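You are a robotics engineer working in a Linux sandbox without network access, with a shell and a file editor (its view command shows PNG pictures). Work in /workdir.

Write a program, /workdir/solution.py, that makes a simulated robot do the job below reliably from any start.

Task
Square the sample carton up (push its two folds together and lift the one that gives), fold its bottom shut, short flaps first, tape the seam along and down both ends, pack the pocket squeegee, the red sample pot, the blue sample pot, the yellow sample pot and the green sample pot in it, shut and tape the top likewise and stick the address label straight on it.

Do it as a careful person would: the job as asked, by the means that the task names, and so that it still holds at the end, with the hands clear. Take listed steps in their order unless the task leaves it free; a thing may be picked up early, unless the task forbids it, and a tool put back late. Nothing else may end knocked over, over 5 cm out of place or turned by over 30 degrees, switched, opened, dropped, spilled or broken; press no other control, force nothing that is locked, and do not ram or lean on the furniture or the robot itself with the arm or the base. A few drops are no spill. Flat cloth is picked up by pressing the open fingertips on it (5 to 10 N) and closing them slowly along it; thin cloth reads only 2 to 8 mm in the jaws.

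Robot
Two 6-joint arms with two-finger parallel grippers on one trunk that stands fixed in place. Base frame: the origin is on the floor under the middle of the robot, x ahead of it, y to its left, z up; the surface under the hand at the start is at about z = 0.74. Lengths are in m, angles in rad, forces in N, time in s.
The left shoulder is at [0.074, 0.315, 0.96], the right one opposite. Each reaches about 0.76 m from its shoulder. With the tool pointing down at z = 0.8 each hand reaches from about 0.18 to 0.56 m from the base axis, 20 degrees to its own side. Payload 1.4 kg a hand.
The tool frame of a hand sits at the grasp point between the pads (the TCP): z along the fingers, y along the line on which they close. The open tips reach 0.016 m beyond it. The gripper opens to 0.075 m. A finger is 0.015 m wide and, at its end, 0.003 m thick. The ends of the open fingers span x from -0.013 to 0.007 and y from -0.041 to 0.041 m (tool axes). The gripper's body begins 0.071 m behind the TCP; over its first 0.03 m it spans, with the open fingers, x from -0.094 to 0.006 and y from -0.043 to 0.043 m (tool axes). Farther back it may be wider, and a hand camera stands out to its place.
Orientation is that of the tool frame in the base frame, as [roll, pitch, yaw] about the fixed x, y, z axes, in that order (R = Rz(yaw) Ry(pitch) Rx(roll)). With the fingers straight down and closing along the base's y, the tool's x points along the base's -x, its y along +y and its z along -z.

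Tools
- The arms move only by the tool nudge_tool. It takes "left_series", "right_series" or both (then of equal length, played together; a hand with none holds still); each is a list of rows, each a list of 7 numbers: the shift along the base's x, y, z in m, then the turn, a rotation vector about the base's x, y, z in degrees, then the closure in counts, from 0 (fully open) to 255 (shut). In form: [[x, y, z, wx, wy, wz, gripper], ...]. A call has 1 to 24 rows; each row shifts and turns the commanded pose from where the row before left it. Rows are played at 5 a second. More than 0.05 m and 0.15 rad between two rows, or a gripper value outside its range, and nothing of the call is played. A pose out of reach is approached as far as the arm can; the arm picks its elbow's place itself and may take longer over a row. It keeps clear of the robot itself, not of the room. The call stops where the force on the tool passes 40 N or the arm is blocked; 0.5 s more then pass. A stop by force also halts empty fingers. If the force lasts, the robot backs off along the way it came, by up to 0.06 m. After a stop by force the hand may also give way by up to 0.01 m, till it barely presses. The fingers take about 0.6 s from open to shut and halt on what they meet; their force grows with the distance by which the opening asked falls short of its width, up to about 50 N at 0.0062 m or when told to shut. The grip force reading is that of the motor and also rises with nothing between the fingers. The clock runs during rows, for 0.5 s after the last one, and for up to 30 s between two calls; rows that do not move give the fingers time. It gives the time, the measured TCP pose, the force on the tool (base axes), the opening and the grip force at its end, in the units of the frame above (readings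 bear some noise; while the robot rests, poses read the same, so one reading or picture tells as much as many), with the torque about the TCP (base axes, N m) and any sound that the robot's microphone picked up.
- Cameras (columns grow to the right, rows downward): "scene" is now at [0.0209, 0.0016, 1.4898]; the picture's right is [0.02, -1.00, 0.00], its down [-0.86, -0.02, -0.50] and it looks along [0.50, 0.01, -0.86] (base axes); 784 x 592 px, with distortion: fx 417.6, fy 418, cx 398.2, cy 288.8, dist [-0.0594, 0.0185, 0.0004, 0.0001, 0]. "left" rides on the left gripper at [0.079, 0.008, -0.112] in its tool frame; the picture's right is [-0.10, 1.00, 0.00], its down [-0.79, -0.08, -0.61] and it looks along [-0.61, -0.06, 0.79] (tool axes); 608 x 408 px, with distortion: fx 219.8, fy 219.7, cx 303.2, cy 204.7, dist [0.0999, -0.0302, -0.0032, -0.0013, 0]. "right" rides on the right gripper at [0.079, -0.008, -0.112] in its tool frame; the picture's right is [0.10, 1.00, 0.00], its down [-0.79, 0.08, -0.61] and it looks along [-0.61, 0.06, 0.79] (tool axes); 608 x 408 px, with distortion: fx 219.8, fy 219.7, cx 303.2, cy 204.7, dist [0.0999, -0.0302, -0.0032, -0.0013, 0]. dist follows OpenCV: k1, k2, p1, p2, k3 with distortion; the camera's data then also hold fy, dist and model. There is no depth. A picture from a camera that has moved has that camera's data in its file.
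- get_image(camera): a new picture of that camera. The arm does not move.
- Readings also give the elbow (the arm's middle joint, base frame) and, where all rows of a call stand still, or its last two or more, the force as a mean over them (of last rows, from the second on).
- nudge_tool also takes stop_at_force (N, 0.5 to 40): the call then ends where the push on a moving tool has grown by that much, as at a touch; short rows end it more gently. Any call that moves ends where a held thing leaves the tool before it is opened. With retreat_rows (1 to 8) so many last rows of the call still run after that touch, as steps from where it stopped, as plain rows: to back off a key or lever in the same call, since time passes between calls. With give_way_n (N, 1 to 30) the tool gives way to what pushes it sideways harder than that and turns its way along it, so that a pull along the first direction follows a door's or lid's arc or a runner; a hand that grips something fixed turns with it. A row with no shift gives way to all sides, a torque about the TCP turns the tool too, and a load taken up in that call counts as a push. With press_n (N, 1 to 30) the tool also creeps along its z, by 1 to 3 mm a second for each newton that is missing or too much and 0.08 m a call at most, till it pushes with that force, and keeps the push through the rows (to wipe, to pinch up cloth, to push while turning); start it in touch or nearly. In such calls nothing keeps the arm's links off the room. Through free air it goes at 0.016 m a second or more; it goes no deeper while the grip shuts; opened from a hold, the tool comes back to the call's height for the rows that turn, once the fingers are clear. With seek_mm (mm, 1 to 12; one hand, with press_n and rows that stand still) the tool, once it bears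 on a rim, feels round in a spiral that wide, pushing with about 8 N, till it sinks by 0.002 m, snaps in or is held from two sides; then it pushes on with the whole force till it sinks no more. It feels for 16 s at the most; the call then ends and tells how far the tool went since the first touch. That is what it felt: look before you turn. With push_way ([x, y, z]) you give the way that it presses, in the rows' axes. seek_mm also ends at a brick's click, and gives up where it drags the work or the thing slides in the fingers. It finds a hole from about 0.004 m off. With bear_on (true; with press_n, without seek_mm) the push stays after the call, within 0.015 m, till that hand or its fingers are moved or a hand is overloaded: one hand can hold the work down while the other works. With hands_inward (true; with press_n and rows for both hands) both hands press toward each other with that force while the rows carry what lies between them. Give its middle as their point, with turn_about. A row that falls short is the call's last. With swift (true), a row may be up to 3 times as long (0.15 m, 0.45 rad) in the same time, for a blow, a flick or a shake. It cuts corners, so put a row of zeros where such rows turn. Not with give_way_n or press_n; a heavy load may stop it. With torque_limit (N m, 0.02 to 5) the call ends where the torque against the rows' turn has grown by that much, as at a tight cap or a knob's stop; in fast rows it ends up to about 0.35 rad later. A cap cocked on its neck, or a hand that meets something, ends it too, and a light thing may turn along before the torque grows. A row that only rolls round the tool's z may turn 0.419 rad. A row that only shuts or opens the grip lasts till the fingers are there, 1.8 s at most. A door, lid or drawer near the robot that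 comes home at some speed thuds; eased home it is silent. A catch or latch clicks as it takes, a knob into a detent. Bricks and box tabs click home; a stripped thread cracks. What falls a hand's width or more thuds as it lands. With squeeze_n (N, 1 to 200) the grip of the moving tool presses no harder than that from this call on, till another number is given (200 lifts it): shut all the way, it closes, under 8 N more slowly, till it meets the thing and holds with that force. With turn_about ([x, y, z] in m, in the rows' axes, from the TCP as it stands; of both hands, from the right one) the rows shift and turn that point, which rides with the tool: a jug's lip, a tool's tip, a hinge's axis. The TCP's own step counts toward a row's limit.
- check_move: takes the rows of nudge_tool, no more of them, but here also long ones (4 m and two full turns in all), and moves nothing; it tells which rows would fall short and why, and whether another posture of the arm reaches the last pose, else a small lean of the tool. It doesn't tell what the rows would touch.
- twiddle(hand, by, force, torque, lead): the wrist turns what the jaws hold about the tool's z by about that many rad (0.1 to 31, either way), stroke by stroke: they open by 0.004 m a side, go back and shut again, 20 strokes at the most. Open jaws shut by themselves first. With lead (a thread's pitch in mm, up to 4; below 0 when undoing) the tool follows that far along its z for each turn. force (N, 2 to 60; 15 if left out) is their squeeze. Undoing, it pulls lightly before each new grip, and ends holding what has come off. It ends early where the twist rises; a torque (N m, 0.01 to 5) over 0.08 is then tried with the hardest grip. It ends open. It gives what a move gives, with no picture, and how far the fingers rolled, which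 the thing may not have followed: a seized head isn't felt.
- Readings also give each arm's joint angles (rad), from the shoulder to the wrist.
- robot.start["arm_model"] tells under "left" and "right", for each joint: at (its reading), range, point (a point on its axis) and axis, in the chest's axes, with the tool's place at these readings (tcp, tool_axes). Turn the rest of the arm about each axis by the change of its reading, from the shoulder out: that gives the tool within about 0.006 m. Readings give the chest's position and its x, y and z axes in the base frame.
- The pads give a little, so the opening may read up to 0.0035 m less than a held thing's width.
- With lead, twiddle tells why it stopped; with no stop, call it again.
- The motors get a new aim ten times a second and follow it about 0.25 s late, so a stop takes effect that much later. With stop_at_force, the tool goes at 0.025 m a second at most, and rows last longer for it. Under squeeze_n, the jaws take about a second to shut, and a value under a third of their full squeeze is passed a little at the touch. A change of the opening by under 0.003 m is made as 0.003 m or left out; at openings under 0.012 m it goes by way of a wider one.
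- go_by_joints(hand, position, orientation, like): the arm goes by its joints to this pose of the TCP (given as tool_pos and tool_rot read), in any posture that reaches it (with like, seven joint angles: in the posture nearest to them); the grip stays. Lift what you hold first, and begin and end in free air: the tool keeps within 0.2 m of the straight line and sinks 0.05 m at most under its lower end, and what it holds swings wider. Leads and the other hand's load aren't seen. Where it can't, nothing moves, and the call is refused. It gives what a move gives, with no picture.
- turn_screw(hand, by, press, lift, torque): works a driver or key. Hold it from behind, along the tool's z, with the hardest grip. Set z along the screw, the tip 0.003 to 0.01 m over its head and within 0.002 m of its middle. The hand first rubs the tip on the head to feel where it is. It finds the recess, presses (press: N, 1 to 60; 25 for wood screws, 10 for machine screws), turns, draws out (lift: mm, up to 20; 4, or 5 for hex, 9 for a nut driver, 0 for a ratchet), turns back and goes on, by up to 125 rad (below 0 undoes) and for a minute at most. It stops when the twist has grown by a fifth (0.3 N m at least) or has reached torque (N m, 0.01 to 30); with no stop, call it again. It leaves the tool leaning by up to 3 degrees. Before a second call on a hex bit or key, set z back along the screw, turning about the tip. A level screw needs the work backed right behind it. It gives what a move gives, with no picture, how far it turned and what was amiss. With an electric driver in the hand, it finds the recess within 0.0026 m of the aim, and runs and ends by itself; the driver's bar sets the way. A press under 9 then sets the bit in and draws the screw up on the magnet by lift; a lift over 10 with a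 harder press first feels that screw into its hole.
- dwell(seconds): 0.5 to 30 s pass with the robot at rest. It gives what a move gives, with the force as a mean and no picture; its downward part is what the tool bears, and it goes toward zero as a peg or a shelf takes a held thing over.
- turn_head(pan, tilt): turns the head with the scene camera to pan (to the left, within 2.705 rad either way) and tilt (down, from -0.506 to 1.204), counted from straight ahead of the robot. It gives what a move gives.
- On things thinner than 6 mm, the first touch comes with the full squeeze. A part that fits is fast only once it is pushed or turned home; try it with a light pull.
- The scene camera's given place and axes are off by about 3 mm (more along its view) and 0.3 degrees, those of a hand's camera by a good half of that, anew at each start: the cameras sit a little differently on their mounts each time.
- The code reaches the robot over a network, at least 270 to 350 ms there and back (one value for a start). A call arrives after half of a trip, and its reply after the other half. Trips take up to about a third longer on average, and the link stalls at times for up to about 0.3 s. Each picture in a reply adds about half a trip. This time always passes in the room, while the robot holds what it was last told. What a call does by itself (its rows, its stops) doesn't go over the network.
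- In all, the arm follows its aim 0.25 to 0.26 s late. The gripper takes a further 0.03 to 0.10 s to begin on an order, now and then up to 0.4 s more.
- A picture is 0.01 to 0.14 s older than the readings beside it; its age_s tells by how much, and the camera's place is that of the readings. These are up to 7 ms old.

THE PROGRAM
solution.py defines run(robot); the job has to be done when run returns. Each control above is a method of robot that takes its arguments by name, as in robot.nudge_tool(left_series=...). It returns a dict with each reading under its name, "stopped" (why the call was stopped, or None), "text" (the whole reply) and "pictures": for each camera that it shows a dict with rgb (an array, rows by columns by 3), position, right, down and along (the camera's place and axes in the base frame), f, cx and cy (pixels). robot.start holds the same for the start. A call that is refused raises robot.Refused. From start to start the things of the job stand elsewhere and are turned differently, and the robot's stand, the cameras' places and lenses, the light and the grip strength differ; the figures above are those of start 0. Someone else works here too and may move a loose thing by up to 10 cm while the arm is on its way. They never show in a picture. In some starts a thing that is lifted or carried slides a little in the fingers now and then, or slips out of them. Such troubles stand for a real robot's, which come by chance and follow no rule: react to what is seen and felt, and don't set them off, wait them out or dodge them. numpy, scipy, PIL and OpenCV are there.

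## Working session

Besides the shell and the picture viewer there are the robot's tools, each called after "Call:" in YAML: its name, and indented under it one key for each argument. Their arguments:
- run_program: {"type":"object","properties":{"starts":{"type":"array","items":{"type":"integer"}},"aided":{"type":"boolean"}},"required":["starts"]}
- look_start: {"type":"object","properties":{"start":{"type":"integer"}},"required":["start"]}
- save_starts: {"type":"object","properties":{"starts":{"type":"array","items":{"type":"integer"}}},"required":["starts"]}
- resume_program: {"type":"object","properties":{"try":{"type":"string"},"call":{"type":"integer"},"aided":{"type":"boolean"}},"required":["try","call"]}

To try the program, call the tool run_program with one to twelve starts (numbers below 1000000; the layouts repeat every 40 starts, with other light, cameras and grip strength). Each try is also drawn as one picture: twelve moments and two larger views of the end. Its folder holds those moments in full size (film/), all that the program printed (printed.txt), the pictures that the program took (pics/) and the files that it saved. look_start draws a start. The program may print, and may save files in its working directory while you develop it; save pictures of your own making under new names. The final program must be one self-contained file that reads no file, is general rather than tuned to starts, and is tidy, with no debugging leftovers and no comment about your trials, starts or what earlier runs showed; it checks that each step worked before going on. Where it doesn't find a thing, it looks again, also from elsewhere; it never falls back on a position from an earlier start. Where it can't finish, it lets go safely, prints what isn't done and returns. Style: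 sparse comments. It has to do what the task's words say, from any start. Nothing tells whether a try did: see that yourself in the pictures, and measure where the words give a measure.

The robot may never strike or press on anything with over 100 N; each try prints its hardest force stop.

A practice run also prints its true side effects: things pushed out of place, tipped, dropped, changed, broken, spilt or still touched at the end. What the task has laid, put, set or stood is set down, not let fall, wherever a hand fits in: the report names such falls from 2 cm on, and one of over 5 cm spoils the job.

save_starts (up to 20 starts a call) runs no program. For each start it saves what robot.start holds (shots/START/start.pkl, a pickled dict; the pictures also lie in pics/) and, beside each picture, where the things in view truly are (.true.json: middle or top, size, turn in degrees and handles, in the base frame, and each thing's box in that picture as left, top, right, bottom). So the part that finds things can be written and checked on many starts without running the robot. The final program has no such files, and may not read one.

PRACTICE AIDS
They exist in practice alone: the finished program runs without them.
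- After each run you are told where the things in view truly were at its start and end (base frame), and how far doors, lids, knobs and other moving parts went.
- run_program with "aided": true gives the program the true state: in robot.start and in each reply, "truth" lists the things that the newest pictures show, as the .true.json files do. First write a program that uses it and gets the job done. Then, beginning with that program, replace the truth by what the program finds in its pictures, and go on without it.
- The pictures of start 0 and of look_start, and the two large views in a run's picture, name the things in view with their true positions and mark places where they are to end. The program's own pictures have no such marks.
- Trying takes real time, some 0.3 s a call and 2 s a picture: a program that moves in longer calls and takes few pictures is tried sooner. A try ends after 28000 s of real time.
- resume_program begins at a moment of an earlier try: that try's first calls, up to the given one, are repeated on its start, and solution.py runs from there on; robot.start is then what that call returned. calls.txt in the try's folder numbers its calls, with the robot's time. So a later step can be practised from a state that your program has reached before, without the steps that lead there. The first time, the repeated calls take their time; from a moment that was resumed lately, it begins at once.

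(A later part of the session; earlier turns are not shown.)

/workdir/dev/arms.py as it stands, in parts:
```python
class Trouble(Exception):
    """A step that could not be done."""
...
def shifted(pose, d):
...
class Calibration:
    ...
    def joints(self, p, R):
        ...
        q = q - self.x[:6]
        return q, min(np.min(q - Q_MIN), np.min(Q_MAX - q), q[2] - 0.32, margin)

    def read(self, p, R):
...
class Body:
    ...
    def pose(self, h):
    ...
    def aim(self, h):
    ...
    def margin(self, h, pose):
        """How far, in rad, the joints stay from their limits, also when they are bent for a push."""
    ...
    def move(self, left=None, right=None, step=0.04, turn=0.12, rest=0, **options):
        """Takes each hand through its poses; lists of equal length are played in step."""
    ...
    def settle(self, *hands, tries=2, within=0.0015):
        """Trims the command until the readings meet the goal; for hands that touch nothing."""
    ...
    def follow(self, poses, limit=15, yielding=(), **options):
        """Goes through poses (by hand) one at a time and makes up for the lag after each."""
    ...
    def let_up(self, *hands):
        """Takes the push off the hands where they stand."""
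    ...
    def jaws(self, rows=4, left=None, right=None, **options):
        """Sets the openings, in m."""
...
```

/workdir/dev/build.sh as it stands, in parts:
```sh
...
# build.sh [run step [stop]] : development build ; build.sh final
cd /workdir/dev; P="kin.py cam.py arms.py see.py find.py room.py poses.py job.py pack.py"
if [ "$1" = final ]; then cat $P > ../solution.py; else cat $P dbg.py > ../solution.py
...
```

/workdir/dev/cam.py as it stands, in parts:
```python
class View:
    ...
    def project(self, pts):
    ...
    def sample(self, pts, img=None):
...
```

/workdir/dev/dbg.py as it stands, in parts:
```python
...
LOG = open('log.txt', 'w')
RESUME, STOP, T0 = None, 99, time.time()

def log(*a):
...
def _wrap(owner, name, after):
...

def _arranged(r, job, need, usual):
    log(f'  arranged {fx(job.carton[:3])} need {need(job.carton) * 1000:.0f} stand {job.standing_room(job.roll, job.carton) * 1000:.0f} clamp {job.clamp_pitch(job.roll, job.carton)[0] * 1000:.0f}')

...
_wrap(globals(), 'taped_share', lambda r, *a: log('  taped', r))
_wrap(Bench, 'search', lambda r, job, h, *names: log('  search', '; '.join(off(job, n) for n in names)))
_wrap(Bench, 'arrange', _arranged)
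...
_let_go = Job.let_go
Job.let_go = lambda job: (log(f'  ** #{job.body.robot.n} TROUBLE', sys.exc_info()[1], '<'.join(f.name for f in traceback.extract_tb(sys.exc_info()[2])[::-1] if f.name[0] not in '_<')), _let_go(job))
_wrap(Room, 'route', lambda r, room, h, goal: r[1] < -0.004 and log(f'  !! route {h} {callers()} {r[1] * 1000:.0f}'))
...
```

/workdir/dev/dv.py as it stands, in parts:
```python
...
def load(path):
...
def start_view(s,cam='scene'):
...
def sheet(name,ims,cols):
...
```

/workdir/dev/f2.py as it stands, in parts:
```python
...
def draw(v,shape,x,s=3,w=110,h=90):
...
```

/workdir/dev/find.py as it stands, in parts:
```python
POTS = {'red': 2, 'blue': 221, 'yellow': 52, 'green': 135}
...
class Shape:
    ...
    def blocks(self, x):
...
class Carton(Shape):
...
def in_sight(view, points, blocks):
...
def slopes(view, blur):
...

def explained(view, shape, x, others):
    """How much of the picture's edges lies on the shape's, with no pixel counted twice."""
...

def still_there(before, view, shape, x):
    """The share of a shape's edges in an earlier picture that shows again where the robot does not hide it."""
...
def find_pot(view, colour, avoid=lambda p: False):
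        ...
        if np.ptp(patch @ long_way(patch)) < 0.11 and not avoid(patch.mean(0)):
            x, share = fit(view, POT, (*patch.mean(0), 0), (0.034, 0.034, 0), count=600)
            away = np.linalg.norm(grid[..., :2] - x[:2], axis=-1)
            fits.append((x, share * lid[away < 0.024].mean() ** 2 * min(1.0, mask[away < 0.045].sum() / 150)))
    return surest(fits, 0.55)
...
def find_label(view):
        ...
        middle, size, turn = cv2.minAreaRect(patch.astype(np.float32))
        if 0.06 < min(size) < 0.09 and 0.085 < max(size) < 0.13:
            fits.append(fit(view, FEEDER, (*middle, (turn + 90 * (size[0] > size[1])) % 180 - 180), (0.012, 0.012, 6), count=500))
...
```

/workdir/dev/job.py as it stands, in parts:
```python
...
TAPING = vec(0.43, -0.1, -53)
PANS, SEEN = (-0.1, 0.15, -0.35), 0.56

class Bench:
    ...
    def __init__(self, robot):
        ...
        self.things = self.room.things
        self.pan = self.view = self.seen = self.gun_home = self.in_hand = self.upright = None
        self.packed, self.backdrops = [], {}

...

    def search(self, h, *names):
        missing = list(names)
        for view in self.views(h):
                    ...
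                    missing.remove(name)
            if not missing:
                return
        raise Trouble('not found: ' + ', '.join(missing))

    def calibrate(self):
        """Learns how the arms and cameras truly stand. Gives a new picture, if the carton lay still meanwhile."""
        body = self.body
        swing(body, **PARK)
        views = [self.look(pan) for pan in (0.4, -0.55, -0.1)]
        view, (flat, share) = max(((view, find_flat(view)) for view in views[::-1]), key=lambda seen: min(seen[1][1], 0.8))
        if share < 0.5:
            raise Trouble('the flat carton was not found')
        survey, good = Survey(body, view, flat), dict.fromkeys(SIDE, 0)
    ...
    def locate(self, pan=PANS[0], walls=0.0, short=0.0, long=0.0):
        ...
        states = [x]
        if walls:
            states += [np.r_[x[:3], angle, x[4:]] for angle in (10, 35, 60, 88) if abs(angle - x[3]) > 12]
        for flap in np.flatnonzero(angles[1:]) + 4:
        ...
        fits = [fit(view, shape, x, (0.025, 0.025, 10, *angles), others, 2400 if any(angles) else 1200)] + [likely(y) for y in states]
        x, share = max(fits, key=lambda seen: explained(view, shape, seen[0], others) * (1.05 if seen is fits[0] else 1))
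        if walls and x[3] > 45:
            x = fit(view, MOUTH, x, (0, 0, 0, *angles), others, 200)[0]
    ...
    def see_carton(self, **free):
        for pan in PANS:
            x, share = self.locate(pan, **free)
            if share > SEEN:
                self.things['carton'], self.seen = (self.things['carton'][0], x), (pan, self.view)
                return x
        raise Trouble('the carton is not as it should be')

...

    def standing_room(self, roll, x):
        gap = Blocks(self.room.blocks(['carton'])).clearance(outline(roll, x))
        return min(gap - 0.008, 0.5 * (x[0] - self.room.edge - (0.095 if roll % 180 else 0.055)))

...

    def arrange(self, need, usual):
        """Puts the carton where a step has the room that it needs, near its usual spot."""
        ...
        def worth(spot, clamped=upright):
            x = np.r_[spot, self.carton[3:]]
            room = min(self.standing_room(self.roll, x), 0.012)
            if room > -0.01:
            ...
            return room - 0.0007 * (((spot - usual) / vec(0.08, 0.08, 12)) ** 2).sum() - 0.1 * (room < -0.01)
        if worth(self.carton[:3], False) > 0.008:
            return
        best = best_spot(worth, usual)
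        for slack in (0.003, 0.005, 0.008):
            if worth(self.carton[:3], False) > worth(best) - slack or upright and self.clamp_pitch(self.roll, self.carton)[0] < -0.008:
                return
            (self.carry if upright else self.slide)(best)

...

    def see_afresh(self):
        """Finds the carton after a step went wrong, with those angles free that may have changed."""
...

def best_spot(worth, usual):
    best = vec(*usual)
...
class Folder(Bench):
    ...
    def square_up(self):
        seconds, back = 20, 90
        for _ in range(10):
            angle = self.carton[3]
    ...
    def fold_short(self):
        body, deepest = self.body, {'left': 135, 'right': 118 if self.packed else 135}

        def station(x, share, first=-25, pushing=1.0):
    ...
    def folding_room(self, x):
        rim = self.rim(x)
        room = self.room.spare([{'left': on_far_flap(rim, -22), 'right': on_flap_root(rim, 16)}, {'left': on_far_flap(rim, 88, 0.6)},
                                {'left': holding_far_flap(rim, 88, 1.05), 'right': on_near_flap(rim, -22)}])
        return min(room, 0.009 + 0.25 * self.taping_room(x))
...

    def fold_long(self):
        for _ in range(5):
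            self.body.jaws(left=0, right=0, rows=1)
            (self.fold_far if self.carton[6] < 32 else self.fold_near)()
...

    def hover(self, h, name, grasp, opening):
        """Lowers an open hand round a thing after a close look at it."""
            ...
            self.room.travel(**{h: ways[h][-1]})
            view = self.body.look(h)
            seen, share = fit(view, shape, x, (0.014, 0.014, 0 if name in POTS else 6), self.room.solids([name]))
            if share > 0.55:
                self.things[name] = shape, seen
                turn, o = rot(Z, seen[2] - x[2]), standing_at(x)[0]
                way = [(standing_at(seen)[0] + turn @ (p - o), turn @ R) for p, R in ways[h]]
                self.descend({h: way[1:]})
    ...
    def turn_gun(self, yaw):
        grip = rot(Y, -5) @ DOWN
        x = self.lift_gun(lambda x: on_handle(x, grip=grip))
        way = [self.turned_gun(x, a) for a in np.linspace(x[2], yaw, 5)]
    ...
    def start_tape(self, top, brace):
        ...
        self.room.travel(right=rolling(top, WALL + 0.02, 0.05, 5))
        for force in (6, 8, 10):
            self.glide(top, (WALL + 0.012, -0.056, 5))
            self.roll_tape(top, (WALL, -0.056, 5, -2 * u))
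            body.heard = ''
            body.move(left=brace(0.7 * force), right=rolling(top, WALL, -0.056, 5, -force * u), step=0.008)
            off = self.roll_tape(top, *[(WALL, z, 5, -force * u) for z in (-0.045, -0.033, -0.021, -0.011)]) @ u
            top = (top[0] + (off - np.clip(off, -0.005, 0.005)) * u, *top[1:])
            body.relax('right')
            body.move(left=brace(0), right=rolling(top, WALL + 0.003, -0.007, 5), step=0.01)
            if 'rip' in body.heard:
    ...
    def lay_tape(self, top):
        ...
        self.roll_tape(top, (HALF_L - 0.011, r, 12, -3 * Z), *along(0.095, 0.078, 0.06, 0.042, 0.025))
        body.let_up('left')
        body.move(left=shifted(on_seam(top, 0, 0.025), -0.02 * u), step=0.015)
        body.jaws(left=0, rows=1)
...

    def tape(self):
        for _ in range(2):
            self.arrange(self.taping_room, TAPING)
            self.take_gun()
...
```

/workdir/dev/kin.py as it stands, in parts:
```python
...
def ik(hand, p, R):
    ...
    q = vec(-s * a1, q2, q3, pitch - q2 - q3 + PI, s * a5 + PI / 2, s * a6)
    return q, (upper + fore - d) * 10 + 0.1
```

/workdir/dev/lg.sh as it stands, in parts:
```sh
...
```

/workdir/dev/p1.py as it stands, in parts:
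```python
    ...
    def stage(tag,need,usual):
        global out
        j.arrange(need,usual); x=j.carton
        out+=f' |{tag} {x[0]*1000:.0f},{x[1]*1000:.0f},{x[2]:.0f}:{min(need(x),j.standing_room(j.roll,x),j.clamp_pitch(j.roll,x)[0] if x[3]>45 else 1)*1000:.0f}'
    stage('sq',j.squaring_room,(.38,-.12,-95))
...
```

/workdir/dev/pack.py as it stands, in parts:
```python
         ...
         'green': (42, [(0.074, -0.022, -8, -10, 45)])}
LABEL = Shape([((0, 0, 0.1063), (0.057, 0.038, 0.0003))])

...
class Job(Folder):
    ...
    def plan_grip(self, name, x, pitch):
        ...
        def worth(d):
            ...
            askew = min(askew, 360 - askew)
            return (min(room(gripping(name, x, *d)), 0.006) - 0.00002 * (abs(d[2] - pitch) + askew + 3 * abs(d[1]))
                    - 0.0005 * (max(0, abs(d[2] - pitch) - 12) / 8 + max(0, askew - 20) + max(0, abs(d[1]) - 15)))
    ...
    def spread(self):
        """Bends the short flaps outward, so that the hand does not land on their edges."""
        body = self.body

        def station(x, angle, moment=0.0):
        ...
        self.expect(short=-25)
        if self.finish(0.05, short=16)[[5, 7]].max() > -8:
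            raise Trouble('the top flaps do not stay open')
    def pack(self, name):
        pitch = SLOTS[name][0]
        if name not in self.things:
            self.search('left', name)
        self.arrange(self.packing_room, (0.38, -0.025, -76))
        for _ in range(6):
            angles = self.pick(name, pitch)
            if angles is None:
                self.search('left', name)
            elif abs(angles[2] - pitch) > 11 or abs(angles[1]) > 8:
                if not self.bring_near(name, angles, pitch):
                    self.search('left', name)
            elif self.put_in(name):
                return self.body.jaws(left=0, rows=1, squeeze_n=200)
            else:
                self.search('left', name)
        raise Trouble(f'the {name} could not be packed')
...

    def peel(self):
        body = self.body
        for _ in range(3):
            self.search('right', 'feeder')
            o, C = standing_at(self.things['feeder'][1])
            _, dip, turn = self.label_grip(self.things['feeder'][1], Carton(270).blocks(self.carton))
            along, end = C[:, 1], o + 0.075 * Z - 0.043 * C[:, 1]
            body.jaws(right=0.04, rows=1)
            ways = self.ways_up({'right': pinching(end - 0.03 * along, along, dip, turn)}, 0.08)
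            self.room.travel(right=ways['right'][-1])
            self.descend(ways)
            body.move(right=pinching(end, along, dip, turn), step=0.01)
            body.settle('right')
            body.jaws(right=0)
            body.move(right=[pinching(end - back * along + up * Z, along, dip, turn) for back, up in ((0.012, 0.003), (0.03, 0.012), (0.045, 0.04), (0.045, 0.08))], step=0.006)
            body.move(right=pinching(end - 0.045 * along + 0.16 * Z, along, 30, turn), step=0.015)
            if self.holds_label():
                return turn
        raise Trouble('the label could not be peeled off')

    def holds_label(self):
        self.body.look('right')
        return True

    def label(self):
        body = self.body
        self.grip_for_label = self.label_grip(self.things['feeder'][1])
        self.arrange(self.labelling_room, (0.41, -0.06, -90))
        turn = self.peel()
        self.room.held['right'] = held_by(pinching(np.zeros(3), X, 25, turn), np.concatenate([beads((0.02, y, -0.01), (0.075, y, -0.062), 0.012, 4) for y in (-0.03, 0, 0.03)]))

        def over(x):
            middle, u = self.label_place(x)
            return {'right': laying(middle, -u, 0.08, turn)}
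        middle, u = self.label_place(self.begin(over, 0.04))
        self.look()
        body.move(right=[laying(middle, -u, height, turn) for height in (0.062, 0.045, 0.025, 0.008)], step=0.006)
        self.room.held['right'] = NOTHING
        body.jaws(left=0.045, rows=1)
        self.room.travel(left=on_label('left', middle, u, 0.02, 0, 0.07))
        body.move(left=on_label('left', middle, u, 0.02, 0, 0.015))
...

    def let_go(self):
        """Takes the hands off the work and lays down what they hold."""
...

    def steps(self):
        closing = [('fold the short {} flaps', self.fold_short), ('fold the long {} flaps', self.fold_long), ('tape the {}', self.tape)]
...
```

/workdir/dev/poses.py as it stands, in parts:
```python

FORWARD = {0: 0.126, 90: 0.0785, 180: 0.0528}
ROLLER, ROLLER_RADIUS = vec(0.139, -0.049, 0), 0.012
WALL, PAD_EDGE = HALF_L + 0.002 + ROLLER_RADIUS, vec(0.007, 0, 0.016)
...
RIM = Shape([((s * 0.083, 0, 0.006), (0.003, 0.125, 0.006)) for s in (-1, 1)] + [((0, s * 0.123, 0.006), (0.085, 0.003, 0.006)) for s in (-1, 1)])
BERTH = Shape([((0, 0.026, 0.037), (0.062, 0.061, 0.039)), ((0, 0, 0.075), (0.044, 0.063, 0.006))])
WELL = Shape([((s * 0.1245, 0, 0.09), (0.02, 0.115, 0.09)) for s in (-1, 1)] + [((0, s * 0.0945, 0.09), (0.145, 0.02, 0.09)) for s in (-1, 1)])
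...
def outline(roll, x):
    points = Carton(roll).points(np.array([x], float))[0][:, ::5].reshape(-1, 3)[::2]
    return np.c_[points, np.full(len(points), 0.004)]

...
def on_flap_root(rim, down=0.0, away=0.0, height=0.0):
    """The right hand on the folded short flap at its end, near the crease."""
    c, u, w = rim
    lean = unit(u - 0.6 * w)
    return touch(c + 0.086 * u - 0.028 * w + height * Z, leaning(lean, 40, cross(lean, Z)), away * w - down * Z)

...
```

```bash
cd /workdir/dev; python3 - <<'E'
from sub import sub
import re
s=open('find.py').read()
a=s.index('def explained('); b=s.index('def still_there')
s=s[:a]+'''def ridges(view):
    """The pixels of a picture's thin edges, how clear they are, and twice the angle of their normals."""
    gx, gy = slopes(view, 0.8)
    size, tensor = np.sqrt((gx * gx + gy * gy).sum(2)), ((2 * gx * gy).sum(2), (gx * gx - gy * gy).sum(2))
    thin = cv2.Canny(*((3000 * size * f(np.arctan2(*tensor) / 2)).astype(np.int16) for f in (np.cos, np.sin)), 60, 60, L2gradient=True) > 0
    twice = np.arctan2(*(cv2.GaussianBlur(t, (0, 0), 1.5)[thin] for t in tensor))
    return np.argwhere(thin)[:, ::-1], np.clip(25 * size[thin] - 0.5, 0, 1), twice


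def explained(view, shape, x, others):
    """How much of the picture's edges lies on the shape's, less a share for the length of these."""
    (pixels, weight, twice), points = ridges(view), shape.points(x[None])[0]
    on = np.zeros(len(pixels), bool)
    for px, seen in zip(view.project(points), in_sight(view, points, shape.blocks(x) + others)):
        if seen.sum() > 1:
            a, b = px[seen][[0, -1]]
            angle = np.arctan2(*(b - a)[::-1])
            near = (abs((pixels - (a + b) / 2) @ _rz(angle)[:2, :2]) < (np.linalg.norm(b - a) / 2, 2)).all(1)
            on |= near & (np.cos(twice - 2 * angle) < -0.85)
    return weight[on].sum() - 0.027 * (edge_pixels(view, shape, x, others) * view.free).sum()


'''+s[b:]
open('find.py','w').write(s)
sub('find.py','''            x, share = fit(view, POT, (*patch.mean(0), 0), (0.034, 0.034, 0), count=600)
            away = np.linalg.norm(grid[..., :2] - x[:2], axis=-1)
            fits.append((x, share * lid[away < 0.024].mean() ** 2 * min(1.0, mask[away < 0.045].sum() / 150)))''',
'''            ahead = unit(patch.mean(0) - view.p[:2])
            for beyond, span in ((0, 0.034), (0.004, 0.008), (0.016, 0.008)):
                x, share = fit(view, POT, (*patch.mean(0) + beyond * ahead, 0), (span, span, 0), count=600)
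                away = np.linalg.norm(grid[..., :2] - x[:2], axis=-1)
                fits.append((x, share * lid[away < 0.024].mean() ** 2 * min(1.0, mask[away < 0.045].sum() / 150)))''')
sub('find.py','if 0.06 < min(size) < 0.09 and 0.085 < max(size) < 0.13:','if 0.055 < min(size) < 0.11 and 0.08 < max(size) < 0.15:')
sub('kin.py','    return q, (upper + fore - d) * 10 + 0.1','    return q, 15 * (upper + fore - d)')
sub('arms.py','np.min(Q_MAX - q), q[2] - 0.32, margin)','np.min(Q_MAX - q), margin)')
# locate
sub('job.py','''        if walls:
            states +=''','''        if walls and not shape.roll:
            states +=''')
sub('job.py','''        x, share = max(fits, key=lambda seen: explained(view, shape, seen[0], others) * (1.05 if seen is fits[0] else 1))
        if walls and x[3] > 45:''','''        trust = [(1.03 if y is fits[0][0] else 1) * (1.08 if abs(y - x)[3:].max() < 22 else 1) for y, _ in fits]
        x, share = fits[np.argmax(np.multiply(trust, [explained(view, shape, y, others) for y, _ in fits]))]
        if walls and x[3] > 45 and not shape.roll:''')
sub('job.py','''        for pan in PANS:
            x, share = self.locate(pan, **free)
            if share > SEEN:
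                self.things['carton'], self.seen = (self.things['carton'][0], x), (pan, self.view)
                return x
        raise Trouble('the carton is not as it should be')''','''        sightings = []
        for pan in PANS:
            sightings.append((*self.locate(pan, **free), pan, self.view))
            if sightings[-1][1] > 0.6:
                break
        x, share, *seen = max(sightings, key=lambda sighting: sighting[1])
        if share < 0.48:
            raise Trouble('the carton is not as it should be')
        self.things['carton'], self.seen = (self.things['carton'][0], x), seen
        return x''')
sub('job.py','PANS, SEEN = (-0.1, 0.15, -0.35), 0.56','PANS = -0.1, 0.15, -0.35')
sub('dbg.py','RESUME, STOP, T0 = None','SEEN = .6\nRESUME, STOP, T0 = None')
# footprint
sub('poses.py','''    points = Carton(roll).points(np.array([x], float))[0][:, ::5].reshape(-1, 3)[::2]
    return np.c_[points, np.full(len(points), 0.004)]''','''    """Balls spread over the carton's walls and flaps."""
    grid = np.array([(a, b, 0) for a in np.linspace(-1, 1, 6) for b in (-1, 1)])
    points = np.concatenate([middle + grid * half @ R.T for middle, R, half, _ in Carton(roll).blocks(x)])
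    return np.c_[points, np.full(len(points), 0.003)]''')
sub('job.py','''        gap = Blocks(self.room.blocks(['carton'])).clearance(outline(roll, x))
        return min(gap - 0.008,''','''        gap = Blocks(self.room.blocks(['carton']) + FULL_TRAY.blocks(self.things['tray'][1])).clearance(outline(roll, x))
        return min(min(gap, 3 * gap - 0.012),''')
sub('poses.py','BERTH = Shape','FULL_TRAY = Shape([((0, 0, -0.1), (0.086, 0.126, 0.112))])\nBERTH = Shape')
sub('job.py','min(min(gap, 3 * gap - 0.012),','min(gap, 3 * gap - 0.012,')
# arrange
sub('job.py','''        if worth(self.carton[:3], False) > 0.008:
            return
        best = best_spot(worth, usual)
        for slack in (0.003, 0.005, 0.008):
            if worth(self.carton[:3], False) > worth(best) - slack or upright and self.clamp_pitch(self.roll, self.carton)[0] < -0.008:
                return''','''        if worth(self.carton[:3], False) > 0.008:
            return
        best = best_spot(worth, usual)
        for slack in (0.004, 0.006, 0.009):
            near = (abs(self.carton[:3] - best) < (0.006, 0.006, 2.5)).all() or worth(self.carton[:3], False) > worth(best) - slack
            if near or upright and self.clamp_pitch(self.roll, self.carton)[0] < -0.008:
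                return''')
# root hold
sub('poses.py','''    """The right hand on the folded short flap at its end, near the crease."""
    c, u, w = rim
    lean = unit(u - 0.6 * w)
    return touch(c + 0.086 * u - 0.028 * w + height * Z, leaning(lean, 40, cross(lean, Z)), away * w - down * Z)''',
'''    """The right hand astride the crease of the folded short flap at its end, with the upper finger on the flap."""
    c, u, w = rim
    lean = unit(u - 0.6 * w)
    R = leaning(lean, 40, cross(lean, Z))
    return touch(c + 0.09 * u - 0.026 * w + height * Z, R, away * w - down * (Z + 0.12 * u), TIP + np.sign(R[2, 1]) * ASTRIDE / 2 * Y)''')
sub('poses.py','FORWARD = {0: 0.126, 90: 0.0785, 180: 0.0528}','FORWARD = {0: 0.126, 90: 0.0785, 180: 0.0528}\nASTRIDE = 0.048')
sub('job.py','''        body = self.body
        x = self.begin(lambda x: {'left': on_far_flap(self.rim(x), x[6] - 22), 'right': on_flap_root(self.rim(x), height=0.02)}, 0.07, self.folding_room, TAPING)''',
'''        body = self.body

        def station(x):
            body.jaws(left=0, right=ASTRIDE, rows=1)
            return {'left': on_far_flap(self.rim(x), x[6] - 22), 'right': on_flap_root(self.rim(x), height=0.02)}
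        x = self.begin(station, 0.07, self.folding_room, TAPING)''')
sub('job.py','''        room = self.room.spare([{'left': on_far_flap(rim, -22), 'right': on_flap_root(rim, 16)}, {'left': on_far_flap(rim, 88, 0.6)},
                                {'left': holding_far_flap(rim, 88, 1.05), 'right': on_near_flap(rim, -22)}])''','''        room = self.room.spare([{'left': on_far_flap(rim, -22), 'right': on_flap_root(rim, 16)}, {'left': on_far_flap(rim, 88, 0.6)},
                                {'left': holding_far_flap(rim, 88, 1.05), 'right': on_near_flap(rim, -22)}])''')
# hover
sub('job.py','''            view = self.body.look(h)
            seen, share = fit(view, shape, x, (0.014, 0.014, 0 if name in POTS else 6), self.room.solids([name]))
            if share > 0.55:
                self.things[name] = shape, seen
                turn, o = rot(Z, seen[2] - x[2]), standing_at(x)[0]
                way = [(standing_at(seen)[0] + turn @ (p - o), turn @ R) for p, R in ways[h]]''','''            seen = self.close_look(h, name)
            if seen is not None:
                self.things[name] = shape, seen[:3]
                turn, o = rot(Z, seen[2] - x[2]), standing_at(x)[0] - (seen[3] - np.clip(seen[3], -0.004, 0.003)) * Z
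                way = [(standing_at(seen)[0] + turn @ (p - o), turn @ R) for p, R in ways[h]]''')
sub('job.py','''    def hover(self, h''','''    def close_look(self, h, name):
        """A thing's place, turn and height as the hand above it sees them."""
        view, (shape, x), others = self.body.look(h), self.things[name], self.room.solids([name])
        fits = [fit(view, shape, (*x, 0), (span, span, 6 * (name not in POTS), 0.008), others, 2400) for span in (0.006, 0.013, 0.02)]
        return surest(fits, 0.66 if name == 'squeegee' else 0.8)

    def hover(self, h''')
sub('job.py','''        grip = rot(Y, -5) @ DOWN
        x = self.lift_gun''','''        ends = self.things['gun'][1], self.turned_gun(self.things['gun'][1], yaw)
        grip = max((rot(Y, -pitch) @ DOWN for pitch in (5, 15, 25, 35)), key=lambda g: min(0.2, *(self.body.margin('right', on_handle(y, grip=g)) for y in ends)))
        x = self.lift_gun''')
sub('pack.py','''            return (min(room(gripping(name, x, *d)), 0.006) -''','''            pose = gripping(name, x, *d)
            return (min(room(pose), 0.006) - 0.06 * max(0, 0.25 - self.body.margin('left', pose)) -''')
sub('pack.py',"if self.finish(0.05, short=16)[[5, 7]].max() > -8:","if self.finish(0.05, walls=2, short=12)[[5, 7]].max() > -8:")
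E
W=130 ./lg.sh 067_start5 5 5 | head -30; ./tr.sh 384 404 067_start5 | sed 's/ w[0-9]* / /g'
```

```text
== 5 tape the bottom call 339 t=810
 arranged [412 -81 -48.8] need 9 stand 18 clamp 19
 #348 hover gun [509 -521 11.2] err [-6 -1 0.2] [1.0]
 #367 hover gun [527 -525 29.2] err [1 -3 0.2] [0.93]
 #370 see [412 -81 -48.9 91.3 62 88 53 88] 0.70 | T
 #373 still_there 0.81
 #383 see [417 -80 -49.3 91.3 90 88 90 88] 0.79 | T [416 -79 866] 39.7 bt=2 lw=87
 ** #424 TROUBLE the tape does not stick start_tape<tape<attempt
 #439 see [415 -81 -48.4 91.3 71 88 53 88] 0.74 | T Fb=53
 arranged [415 -81 -48.4] need 11 stand 20 clamp 17
 #449 hover gun [519 -524 29.1] err [1 -1 0.1] [0.91]
 #452 see [414 -80 -48.9 91.3 71 88 53 88] 0.72 | T
 #465 see [417 -79 -49.2 91.3 90 88 90 88] 0.81 | T [416 -78 866] 39.2 bt=2 lw=87
 #513 ['heard: snap']
 #530 see [415 -82 -48.6 91.3 90 88 90 88] 0.65 | T Ft=2 rw=87
 taped 1.0
 taped 1.0
#384 start_tape t=888 | l [371 -43 926] lag [-1 0 -1] 0d F [1 -2 18] | r [538 -413 1046] lag [14 -219 -119] 99d F [3 -1 -3] 
#385 start_tape t=892 | l [371 -43 926] lag [-1 1 -1] 0d F [2 -2 19] | r [524 -194 1156] lag [0 0 -9] 2d F [-5 0 -8] 
#386 glide t=895 | l [371 -43 926] lag [-1 0 -1] 0d F [1 -1 19] | r [515 -188 1057] lag [-4 0 -2] 1d F [5 0 -2] 
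#387 glide t=896 | l [371 -43 926] lag [-1 0 -1] 0d F [1 0 18] | r [517 -188 1057] lag [-1 0 -2] 0d F [1 0 -3] 
#388 glide t=897 | l [371 -43 926] lag [-1 0 -1] 0d F [2 -1 18] | r [518 -188 1057] lag [-1 0 -2] 0d F [-2 1 -4] 
#389 roll_tape t=898 | l [371 -43 926] lag [-1 0 -1] 0d F [1 0 19] | r [512 -178 1052] lag [1 1 -7] 2d F [2 -2 -3] 
#390 start_tape t=900 | l [373 -44 929] lag [1 -1 1] 1d F [-3 2 17] | r [506 -176 1055] lag [-4 3 -4] 1d F [3 -4 -5] 
#391 roll_tape t=901 | l [373 -44 929] lag [1 -1 1] 1d F [-2 4 18] | r [506 -176 1061] lag [-5 3 -10] 2d F [8 -4 -4] 
#392 roll_tape t=903 | l [373 -44 929] lag [1 -1 1] 1d F [-3 3 18] | r [504 -174 1076] lag [-6 5 -6] 1d F [2 -4 -5] 
#393 roll_tape t=904 | l [373 -44 929] lag [1 -1 1] 1d F [-2 4 18] | r [504 -172 1092] lag [-6 7 -2] 1d F [2 -3 -5] 
#394 roll_tape t=906 | l [373 -44 929] lag [1 -1 1] 1d F [-3 3 18] | r [504 -172 1104] lag [-7 7 0] 0d F [2 -4 -6] 
#395 start_tape t=908 | l [371 -42 926] lag [-1 1 -1] 0d F [1 -1 17] | r [508 -180 1099] lag [-1 -2 -9] 2d F [-2 0 -6] 
#396 glide t=909 | l [371 -42 926] lag [-1 1 -1] 0d F [0 -1 18] | r [511 -185 1098] lag [-4 0 -7] 2d F [-3 1 -6] 
#397 glide t=910 | l [371 -42 926] lag [-1 1 -1] 0d F [2 -2 18] | r [514 -184 1103] lag [-1 0 -1] 0d F [-2 0 -5] 
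#398 glide t=911 | l [371 -42 926] lag [-1 1 -1] 0d F [0 -1 19] | r [515 -184 1105] lag [0 1 0] 0d F [-2 0 -5] 
#399 glide t=913 | l [371 -42 926] lag [-1 1 -1] 0d F [1 -1 18] | r [512 -185 1056] lag [-3 0 -3] 1d F [0 0 -2] 
#400 glide t=914 | l [371 -42 926] lag [-1 1 -1] 0d F [0 0 17] | r [514 -185 1054] lag [-1 -1 -5] 1d F [-3 0 -2] 
#401 glide t=915 | l [371 -42 926] lag [-1 1 -1] 0d F [1 -1 18] | r [515 -184 1058] lag [0 0 -1] 0d F [-2 0 -6] 
#402 roll_tape t=916 | l [371 -42 926] lag [-1 1 -1] 0d F [1 0 18] | r [509 -175 1058] lag [2 0 -1] 1d F [-2 -1 -5] 
#403 start_tape t=919 | l [373 -44 929] lag [1 -1 2] 1d F [-2 2 19] | r [505 -173 1057] lag [-2 3 -2] 1d F [6 -5 -4] 
#404 roll_tape t=920 | l [373 -44 929] lag [1 -1 1] 1d F [-2 3 18] | r [504 -174 1061] lag [-3 1 -9] 2d F [5 -5 -5] 
```

```bash
cd /workdir/dev; (./tr.sh 414 421 067_start5; ./tr.sh 470 480 067_start5) | sed 's/ t=[0-9]* | l \[[^]]*\]//; s/ w[0-9]* / /'; ./tr.sh 366 369 067_start5;./tr.sh 448 451 067_start5; cd ../runs; for r in 067_start*; do echo $r $(grep "roll_tape<start_tape" $r/trace.txt | awk '{printf "%s%s ", (NR%5==1?$1:""), ($NF=="RIP"?"R":"-")}'); done
```

```text
#414 glide lag [-1 0 -1] 0d F [1 0 18] | r [514 -183 1058] lag [0 0 -1] 0d F [-1 0 -6] w22 
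#415 roll_tape lag [-1 0 -1] 0d F [1 0 18] | r [507 -174 1058] lag [2 0 -1] 1d F [4 -1 -5] w22 
#416 start_tape lag [2 -2 2] 1d F [-2 3 19] | r [503 -172 1058] lag [-3 2 -1] 1d F [6 -7 -5] w22 
#417 roll_tape lag [2 -2 2] 1d F [-4 4 19] | r [502 -172 1061] lag [-4 1 -9] 2d F [5 -8 -6] w22 
#418 roll_tape lag [2 -2 2] 1d F [-3 4 18] | r [499 -170 1077] lag [-7 3 -5] 2d F [5 -8 -6] w22 
#419 roll_tape lag [2 -2 2] 1d F [-3 4 18] | r [499 -169 1088] lag [-7 5 -6] 2d F [4 -7 -6] w22 
#420 roll_tape lag [2 -2 2] 1d F [-4 5 20] | r [500 -167 1102] lag [-6 6 -2] 1d F [4 -8 -7] w22 
#421 start_tape lag [-1 1 -1] 0d F [1 1 17] | r [505 -177 1099] lag [1 -6 -9] 2d F [0 0 -3] w22 
#470 roll_tape lag [-2 -1 0] 0d F [2 0 19] | r [509 -177 1054] lag [-1 1 -5] 1d F [5 -3 -4] w22 
#471 start_tape lag [0 -3 3] 1d F [-2 3 19] | r [506 -174 1057] lag [-4 4 -2] 1d F [6 -6 -3] w22 
#472 roll_tape lag [0 -3 3] 1d F [-2 2 18] | r [505 -174 1061] lag [-5 4 -9] 1d F [3 -4 -6] w22 
#473 roll_tape lag [0 -3 3] 1d F [-2 3 18] | r [504 -173 1078] lag [-6 5 -4] 1d F [4 -3 -7] w22 RIP
#474 roll_tape lag [0 -3 3] 1d F [-1 2 19] | r [504 -172 1092] lag [-6 6 -2] 1d F [3 -3 -6] w22 RIP
#475 roll_tape lag [0 -3 3] 1d F [-2 4 20] | r [504 -171 1105] lag [-6 7 0] 0d F [8 -5 -4] w22 RIP
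#476 start_tape lag [-1 0 -1] 1d F [2 -2 18] | r [507 -177 1103] lag [-2 0 -5] 1d F [-4 1 -7] w22 
#477 glide lag [-1 -1 0] 1d F [3 -2 18] | r [475 -139 1131] lag [-1 0 -2] 1d F [6 1 0] w22 
#478 glide lag [-1 -1 0] 1d F [0 -2 18] | r [475 -139 1131] lag [-1 0 -2] 0d F [-2 -1 -5] w22 
#479 glide lag [-1 -1 0] 1d F [1 -1 19] | r [475 -138 1131] lag [-1 1 -2] 0d F [-1 -1 -8] w22 
#480 roll_tape lag [-1 -1 0] 1d F [2 -2 18] | r [474 -137 1130] lag [-1 0 3] 1d F [1 0 1] w22 RIP
#366 descend t=856 | r [488 -566 765] lag [1 1 2] 0d F [-2 0 2] w60 
#367 descend t=857 | r [488 -566 765] lag [0 0 2] 0d F [0 -3 3] w60 
#368 lift_gun t=859 | r [489 -567 765] lag [2 -1 2] 1d F [-2 2 1] w22 
#369 rise t=861 | r [484 -566 873] lag [-3 1 -10] 1d F [2 -1 -6] w22 
#448 descend t=1000 | r [481 -566 765] lag [1 -1 2] 0d F [2 -3 1] w60 
#449 descend t=1001 | r [481 -566 765] lag [1 0 2] 0d F [0 0 3] w60 
#450 lift_gun t=1003 | r [482 -567 764] lag [2 -1 1] 1d F [-2 1 2] w22 
#451 rise t=1005 | r [477 -565 872] lag [-3 0 -11] 1d F [-3 3 -6] w22 
067_start16 #323- - R R R #738- - R R R
067_start2 #386- - R R R #449- - R R R #932- - R R R
067_start5 #389- - - - - #402- - - - - #415- - - - - #470- - R R R
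067_start8 #342- - R R - #1053- - R - R
```

```bash
cd /workdir/dev; cat > g12.py <<'E'
from g7 import *
ims=[]
for run in ('067_start2','067_start8'):
    F=sorted(glob.glob(f'/workdir/runs/{run}/v/*')); k=max(i for i,f in enumerate(F) if 'right' in f); N=[int(f.split('/')[-1][:4]) for f in F[k:]]; print(N)
    for n in (N[0],N[-2],N[-1]):
        v=lv(run,n); t=v.truth.get('address label'); print(t and (t['centre'],t['yaw'],t['tilt']),v.things['carton'][1][:3])
        if v.name=='right': ims.append(cv2.resize(v.rgb[::-1,::-1,::-1],(358,240),interpolation=cv2.INTER_AREA))
        else: c=v.project(vec(*v.things['carton'][1][:2],.85)).astype(int); ims.append(cv2.resize(v.rgb[c[1]-60:c[1]+60,c[0]-80:c[0]+100,::-1],None,fx=2,fy=2))
sheet('b',ims,3)
E
python3 g12.py
```

```text
[1034, 1037, 1041, 1063]
([0.392, -0.336, 0.945], -95.0, 44) [  0.4144  -0.0654 -89.9272]
([0.386, -0.049, 0.897], 0.0, 39) [  0.4144  -0.0654 -89.9272]
([0.386, -0.064, 0.846], 0.0, 0) [  0.4144  -0.0654 -89.9272]
[1139, 1142, 1146, 1169]
([0.628, -0.451, 0.933], -92.0, 44) [  0.4525  -0.09   -90.8481]
([0.424, -0.079, 0.894], -2.0, 39) [  0.4525  -0.09   -90.8481]
([0.422, -0.091, 0.845], -2.0, 0) [  0.4525  -0.09   -90.8481]
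```

View /workdir/pics/b.png

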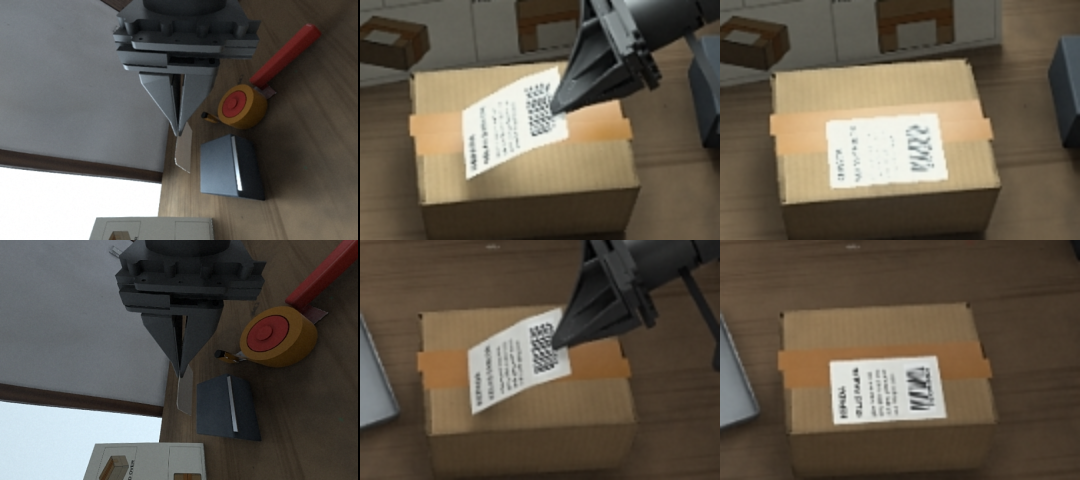

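```bash
cd /workdir/dev; python3 - <<'E'
from sub import sub
s=open('pack.py').read()
a=s.index('    def peel(self):'); b=s.index('    def let_go(self):')
s=s[:a]+'''    def peel(self):
        body = self.body
        for _ in range(3):
            self.search('right', 'feeder')
            x = self.things['feeder'][1]
            (o, C), (_, dip, turn) = standing_at(x), self.label_grip(x, Carton(270).blocks(self.carton))
            along, end = C[:, 1], o + 0.075 * Z - 0.043 * C[:, 1]
            body.jaws(right=0.04, rows=1)
            ways = self.ways_up({'right': pinching(end - 0.03 * along, along, dip, turn)}, 0.08)
            self.room.travel(right=ways['right'][-1])
            if paper_share(body.look('right'), o + 0.075 * Z, 0.04 * along, 0.022 * C[:, 0]) > 0.4:
                break
        self.descend(ways)
        body.move(right=pinching(end, along, dip, turn), step=0.01)
        body.settle('right')
        body.jaws(right=0)
        self.label_turn, self.room.held['right'] = turn, held_by(pinching(np.zeros(3), X, 25, turn), LABEL_BEADS)
        pull = (0.012, 0.003), (0.03, 0.012), (0.045, 0.04), (0.045, 0.08)
        body.move(right=[pinching(end - back * along + up * Z, along, dip, turn) for back, up in pull], step=0.006)
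        body.move(right=pinching(end - 0.045 * along + 0.16 * Z, along, 30, turn), step=0.015)

    def lay_label(self, middle, u):
        self.body.move(right=[laying(middle, -u, height, self.label_turn) for height in (0.062, 0.045, 0.025, 0.008)], step=0.006)

    def leave_label(self, middle, u):
        """Draws the open fingers off the label's end."""
        self.body.jaws(right=0.012)
        turn, self.label_turn, self.room.held['right'] = self.label_turn, None, NOTHING
        self.body.move(right=[shifted(laying(middle, -u, height, turn), back * u) for height, back in ((0.01, 0.03), (0.05, 0.035))], step=0.008)

    def smooth_label(self, middle, u):
        """The left hand holds the label down while the right one lets go; then both stroke it from the middle out."""
        body = self.body
        body.jaws(left=0.045, rows=1)
        self.room.held['right'] = NOTHING
        self.room.travel(left=on_label('left', middle, u, 0.02, 0, 0.07))
        body.move(left=on_label('left', middle, u, 0.02, 0, 0.015))
        body.settle('left')
        body.follow([{'left': on_label('left', middle, u, 0.02, force)} for force in (2, 5)], limit=4, yielding=['left'], step=0.008)
        self.leave_label(middle, u)
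        body.jaws(right=0.045, rows=1)
        body.move(right=[on_label('right', middle, u, 0.03, 0, 0.06), on_label('right', middle, u, 0.012, 0, 0.02)], step=0.025)
        body.settle('right')
        strokes = (0.02, 0.012), (0.025, 0.025), (0.038, 0.038), (0.052, 0.052)
        body.follow([{h: on_label(h, middle, u, along, 5) for h, along in zip(SIDE, both)} for both in strokes], limit=4, yielding=SIDE, step=0.008)
        body.let_up(*SIDE)

    def label(self):
        def over(x):
            middle, u = self.label_place(x)
            return {'right': laying(middle, -u, 0.08, self.label_turn)}
        if self.label_turn is None:
            self.grip_for_label = self.label_grip(self.things['feeder'][1])
            self.arrange(self.labelling_room, (0.41, -0.06, -90))
            self.peel()
        middle, u = self.label_place(self.begin(over, 0.04))
        if paper_share(self.look(), middle - 0.02 * u + 0.04 * Z, 0.02 * (u + Z), 0.02 * cross(Z, u)) < 0.2:
            self.label_turn, self.room.held['right'] = None, NOTHING
            raise Trouble('the label did not come along')
        self.lay_label(middle, u)
        self.smooth_label(middle, u)
        middle, u = self.label_place(self.finish(0.06))
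        if paper_share(self.seen[1], middle, 0.045 * u, 0.028 * cross(Z, u)) < 0.5:
            raise Trouble('the label does not lie in its place')

    def lay_down(self):
        if self.in_hand and self.has_hold():
            self.bring_near(*self.in_hand, SLOTS[self.in_hand[0]][0])
        if self.body.load['right'][0]:
            self.return_gun()

    def return_label(self):
        if self.label_turn is not None:
            o, C = standing_at(self.things['feeder'][1])
            self.room.travel(right=laying(o + 0.075 * Z, C[:, 1], 0.09, self.label_turn))
            self.lay_label(o + 0.075 * Z, -C[:, 1])
            self.leave_label(o + 0.075 * Z, -C[:, 1])

'''+s[b:]
a=s.index('    def let_go(self):'); b=s.index('    def steps(self):')
s=s[:a]+'''    def let_go(self, for_good):
        """Takes the hands off the work and lays down what they hold."""
        busy = [h for h in SIDE if self.body.pose(h)[0][2] < PARK[h][0][2] - 0.02 or self.body.goal[h][2].any()]
        lift = [lambda: self.body.let_up(*busy), lambda: self.rise(0.08, *busy)]
        for action in lift * bool(busy) + [self.lay_down] + [self.return_label] * for_good + [self.park, self.park]:
            try:
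                action()
            except (Trouble, self.body.robot.Refused):
                continue

    def attempt(self, step):
        """Does a step, if need be anew from where the things then stand."""
        self.loose = {}
        for tries_left in (3, 2, 1, 0):
            try:
                if tries_left < 3 and self.seen:
                    self.see_carton(**self.loose)
                return step()
            except (Trouble, self.body.robot.Refused):
                self.let_go(not tries_left)
                if not tries_left:
                    raise

'''+s[b:]
s=s.replace("LABEL = Shape([((0, 0, 0.1063), (0.057, 0.038, 0.0003))])","LABEL_BEADS = np.concatenate([beads((0.02, y, -0.01), (0.075, y, -0.062), 0.012, 4) for y in (-0.03, 0, 0.03)])")
open('pack.py','w').write(s)
s=open('job.py').read()
a=s.index('    def see_afresh(self):'); b=s.index('def best_spot')
s=s[:a].rstrip()+'\n\n\n'+s[b:]
open('job.py','w').write(s)
sub('job.py','''        self.pan = self.view = self.seen = self.gun_home = self.in_hand = self.upright = None
        self.packed, self.backdrops = [], {}''','''        self.pan = self.view = self.seen = self.gun_home = None
        self.in_hand = self.upright = self.label_turn = self.grip_for_label = None
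        self.packed, self.backdrops, self.loose = [], {}, {}''')
sub('job.py','''        seconds, back = 20, 90
''','''        seconds, back, self.loose = 20, 90, {'walls': 16}
''')
sub('job.py','''        body, deepest = self.body, {'left': 135, 'right': 118 if self.packed else 135}
''','''        body, deepest, self.loose = self.body, {'left': 135, 'right': 118 if self.packed else 135}, {'short': 20}
''')
sub('job.py','''    def fold_long(self):
''','''    def fold_long(self):
        self.loose = {'long': 16}
''')
sub('job.py','''    def tape(self):
''','''    def tape(self):
        self.loose = {'long': 16}
''')
sub('pack.py','''land on their edges."""
        body = self.body
''','''land on their edges."""
        body, self.loose = self.body, {'short': 16}
''')
sub('job.py','''        body.let_up('left')
        body.move(left=shifted(on_seam(top, 0, 0.025), -0.02 * u), step=0.015)''','''        body.move(left=[(*body.aim('left'), 0.15 * body.goal['left'][2]), shifted(on_seam(top, 0, 0.025), -0.025 * u)], step=0.012)''')
sub('job.py','''        for force in (6, 8, 10):
            self.glide(top, (WALL + 0.012, -0.056, 5))
            self.roll_tape(top, (WALL, -0.056, 5, -2 * u))
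            body.heard = ''
            body.move(left=brace(0.7 * force), right=rolling(top, WALL, -0.056, 5, -force * u), step=0.008)
            off = self.roll_tape(top, *[(WALL, z, 5, -force * u) for z in (-0.045, -0.033, -0.021, -0.011)]) @ u''','''        for force, lean in ((6, 5), (8, -3), (9, 1)):
            self.glide(top, (WALL + 0.012, -0.056, lean))
            self.roll_tape(top, (WALL, -0.056, lean, -2 * u))
            body.heard = ''
            body.move(left=brace(0.7 * force), right=rolling(top, WALL, -0.056, lean, -force * u), step=0.008)
            off = self.roll_tape(top, *[(WALL, z, lean, -force * u) for z in (-0.045, -0.033, -0.021, -0.011)]) @ u''')
sub('job.py',"right=rolling(top, WALL + 0.003, -0.007, 5), step","right=rolling(top, WALL + 0.003, -0.007, lean), step")
sub('job.py','''    def search(self, h, *names):
        missing = list(names)''','''    def search(self, h, *names, also=()):
        missing = [*names, *also]''')
sub('job.py','''            if not missing:
                return
        raise Trouble('not found: ' + ', '.join(missing))''','''            if not set(missing) & set(names):
                return
        raise Trouble('not found: ' + ', '.join(name for name in names if name in missing))''')
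sub('pack.py','''        if name not in self.things:
            self.search('left', name)
        self.arrange(self.packing_room, (0.38, -0.025, -76))
        for _ in range(6):
            angles = self.pick(name, pitch)
            if angles is None:
                self.search('left', name)
            elif abs(angles[2] - pitch) > 11 or abs(angles[1]) > 8:
                if not self.bring_near(name, angles, pitch):
                    self.search('left', name)
            elif self.put_in(name):
                return self.body.jaws(left=0, rows=1, squeeze_n=200)
            else:
                self.search('left', name)''','''        self.arrange(self.packing_room, (0.38, -0.025, -76))
        for _ in range(6):
            self.search('left', name, also=[other for other in POTS if other in self.things and other != name])
            angles = self.pick(name, pitch)
            if angles is None:
                continue
            if abs(angles[2] - pitch) > 11 or abs(angles[1]) > 8:
                self.bring_near(name, angles, pitch)
            elif self.put_in(name):
                return self.body.jaws(left=0, rows=1, squeeze_n=200)''')
s=open('find.py').read()
s+='''

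def paper_share(view, middle, along, across):
    """How much of a rectangle with these half sides shows white paper."""
    steps = np.linspace(-1, 1, 11)
    colour = view.sample(middle + steps[:, None, None] * along + steps[:, None] * across, cv2.dilate(view.rgb, np.ones((3, 3))))
    _, sat, val = cv2.split(cv2.cvtColor(colour / np.float32(255), cv2.COLOR_RGB2HSV))
    return np.mean((sat < 0.2) & (val > 0.45))
'''
open('find.py','w').write(s)
sub('dbg.py',"Job.let_go = lambda job: (log","Job.let_go = lambda job, final: (log")
sub('dbg.py',"_let_go(job))","_let_go(job, final))")
sub('dbg.py',"_wrap(Bench, 'search', lambda r, job, h, *names:","_wrap(globals(), 'paper_share', lambda r, *a: log(f'  paper {r:.2f}'))\n_wrap(Bench, 'search', lambda r, job, h, *names, **k:")
E
(OMP_NUM_THREADS=1 python3 p1.py $(seq 0 19) > /tmp/a.txt & OMP_NUM_THREADS=1 python3 p1.py $(seq 20 39) > /tmp/b.txt; wait); cat /tmp/a.txt /tmp/b.txt | grep -E ":(-[0-9]+|[0-4]) "; cat /tmp/a.txt /tmp/b.txt | wc -l
```

```text
 8 e314 p724 |sq 393,-207,-91:12 |tp 465,-114,-49:14 |pk 389,-42,-73:-10 |tp 440,-90,-47:15 |lb 455,-90,-90:23 8 (28, 9) 2s
13 e212 p530 |sq 326,-176,-96:4 |tp 391,-179,-58:16 |pk 380,-25,-76:13 |tp 365,-171,-65:12 |lb 410,-60,-90:16 8 (36, 9) 5s
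33 e216 p551 |sq 331,-48,-83:-18 |tp 404,-76,-53:2 |pk 380,-25,-76:12 |tp 418,-71,-53:-5 |lb 365,-40,-90:16 7 (28, 22) 5s
40
```

```bash
cd /workdir/dev; python3 - <<'E'
from sub import sub
sub('job.py','''    def standing_room(self, roll, x):
''','''    def standing_room(self, roll, x, pressed=True):
''')
sub('job.py','(0.095 if roll % 180 else 0.055)','(0.095 if roll % 180 and pressed else 0.05)')
sub('job.py','def arrange(self, need, usual):','def arrange(self, need, usual, pressed=True):')
sub('job.py','room = min(self.standing_room(self.roll, x), 0.012)','room = min(self.standing_room(self.roll, x, pressed), 0.012)')
sub('pack.py','self.arrange(self.packing_room, (0.38, -0.025, -76))','self.arrange(self.packing_room, (0.38, -0.025, -76), pressed=False)')
sub('dbg.py','def _arranged(r, job, need, usual):','def _arranged(r, job, need, usual, pressed=True):')
sub('dbg.py','job.standing_room(job.roll, job.carton) * 1000','job.standing_room(job.roll, job.carton, pressed) * 1000')
sub('p1.py','j.arrange(need,usual); x','j.arrange(need,usual,tag!="pk"); x')
sub('p1.py','j.standing_room(j.roll,x)','j.standing_room(j.roll,x,tag!="pk")')
E
python3 p1.py 8 33; cat > g13.py <<'E'
from st import *
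from f2 import draw
j=world(33); print({k:x[:3] for k,(s,x) in j.things.items() if k in('tray','carton','feeder')}, layout(33)['goods tray']['centre'], layout(33)['goods tray']['yaw'])
for x in (j.carton, np.r_[.331,-.048,-83,j.carton[3:]]):
    print(j.standing_room(0,x),j.squaring_room(x),'|',why(j,'right',scooping(x,.275,0,.03),.03),'|',why(j,'right',squeezing(x,.37),.075),'|',why(j,'left',backstop(x,48,0,.01)),'|',why(j,'right',shearing(x,15,5,.01)))
sheet('b',[draw(start_view(33),Carton(0),x,1,300,170)],1)
E
python3 g13.py
```

```text
 8 e314 p724 |sq 393,-207,-91:15 |tp 465,-114,-49:14 |pk 389,-32,-61:12 |tp 440,-90,-47:15 |lb 455,-90,-90:23 8 (28, 9) 2s
33 e216 p551 |sq 331,-48,-83:-18 |tp 404,-76,-53:2 |pk 380,-25,-76:12 |tp 418,-71,-53:-5 |lb 365,-40,-90:16 7 (28, 22) 4sTraceback (most recent call last):
  File "/workdir/dev/g13.py", line 3, in <module>
    j=world(33); print({k:x[:3] for k,(s,x) in j.things.items() if k in('tray','carton','feeder')}, layout(33)['goods tray']['centre'], layout(33)['goods tray']['yaw'])
                                                                                                    ~~~~~~~~~~^^^^^^^^^^^^^^
KeyError: 'goods tray'
```

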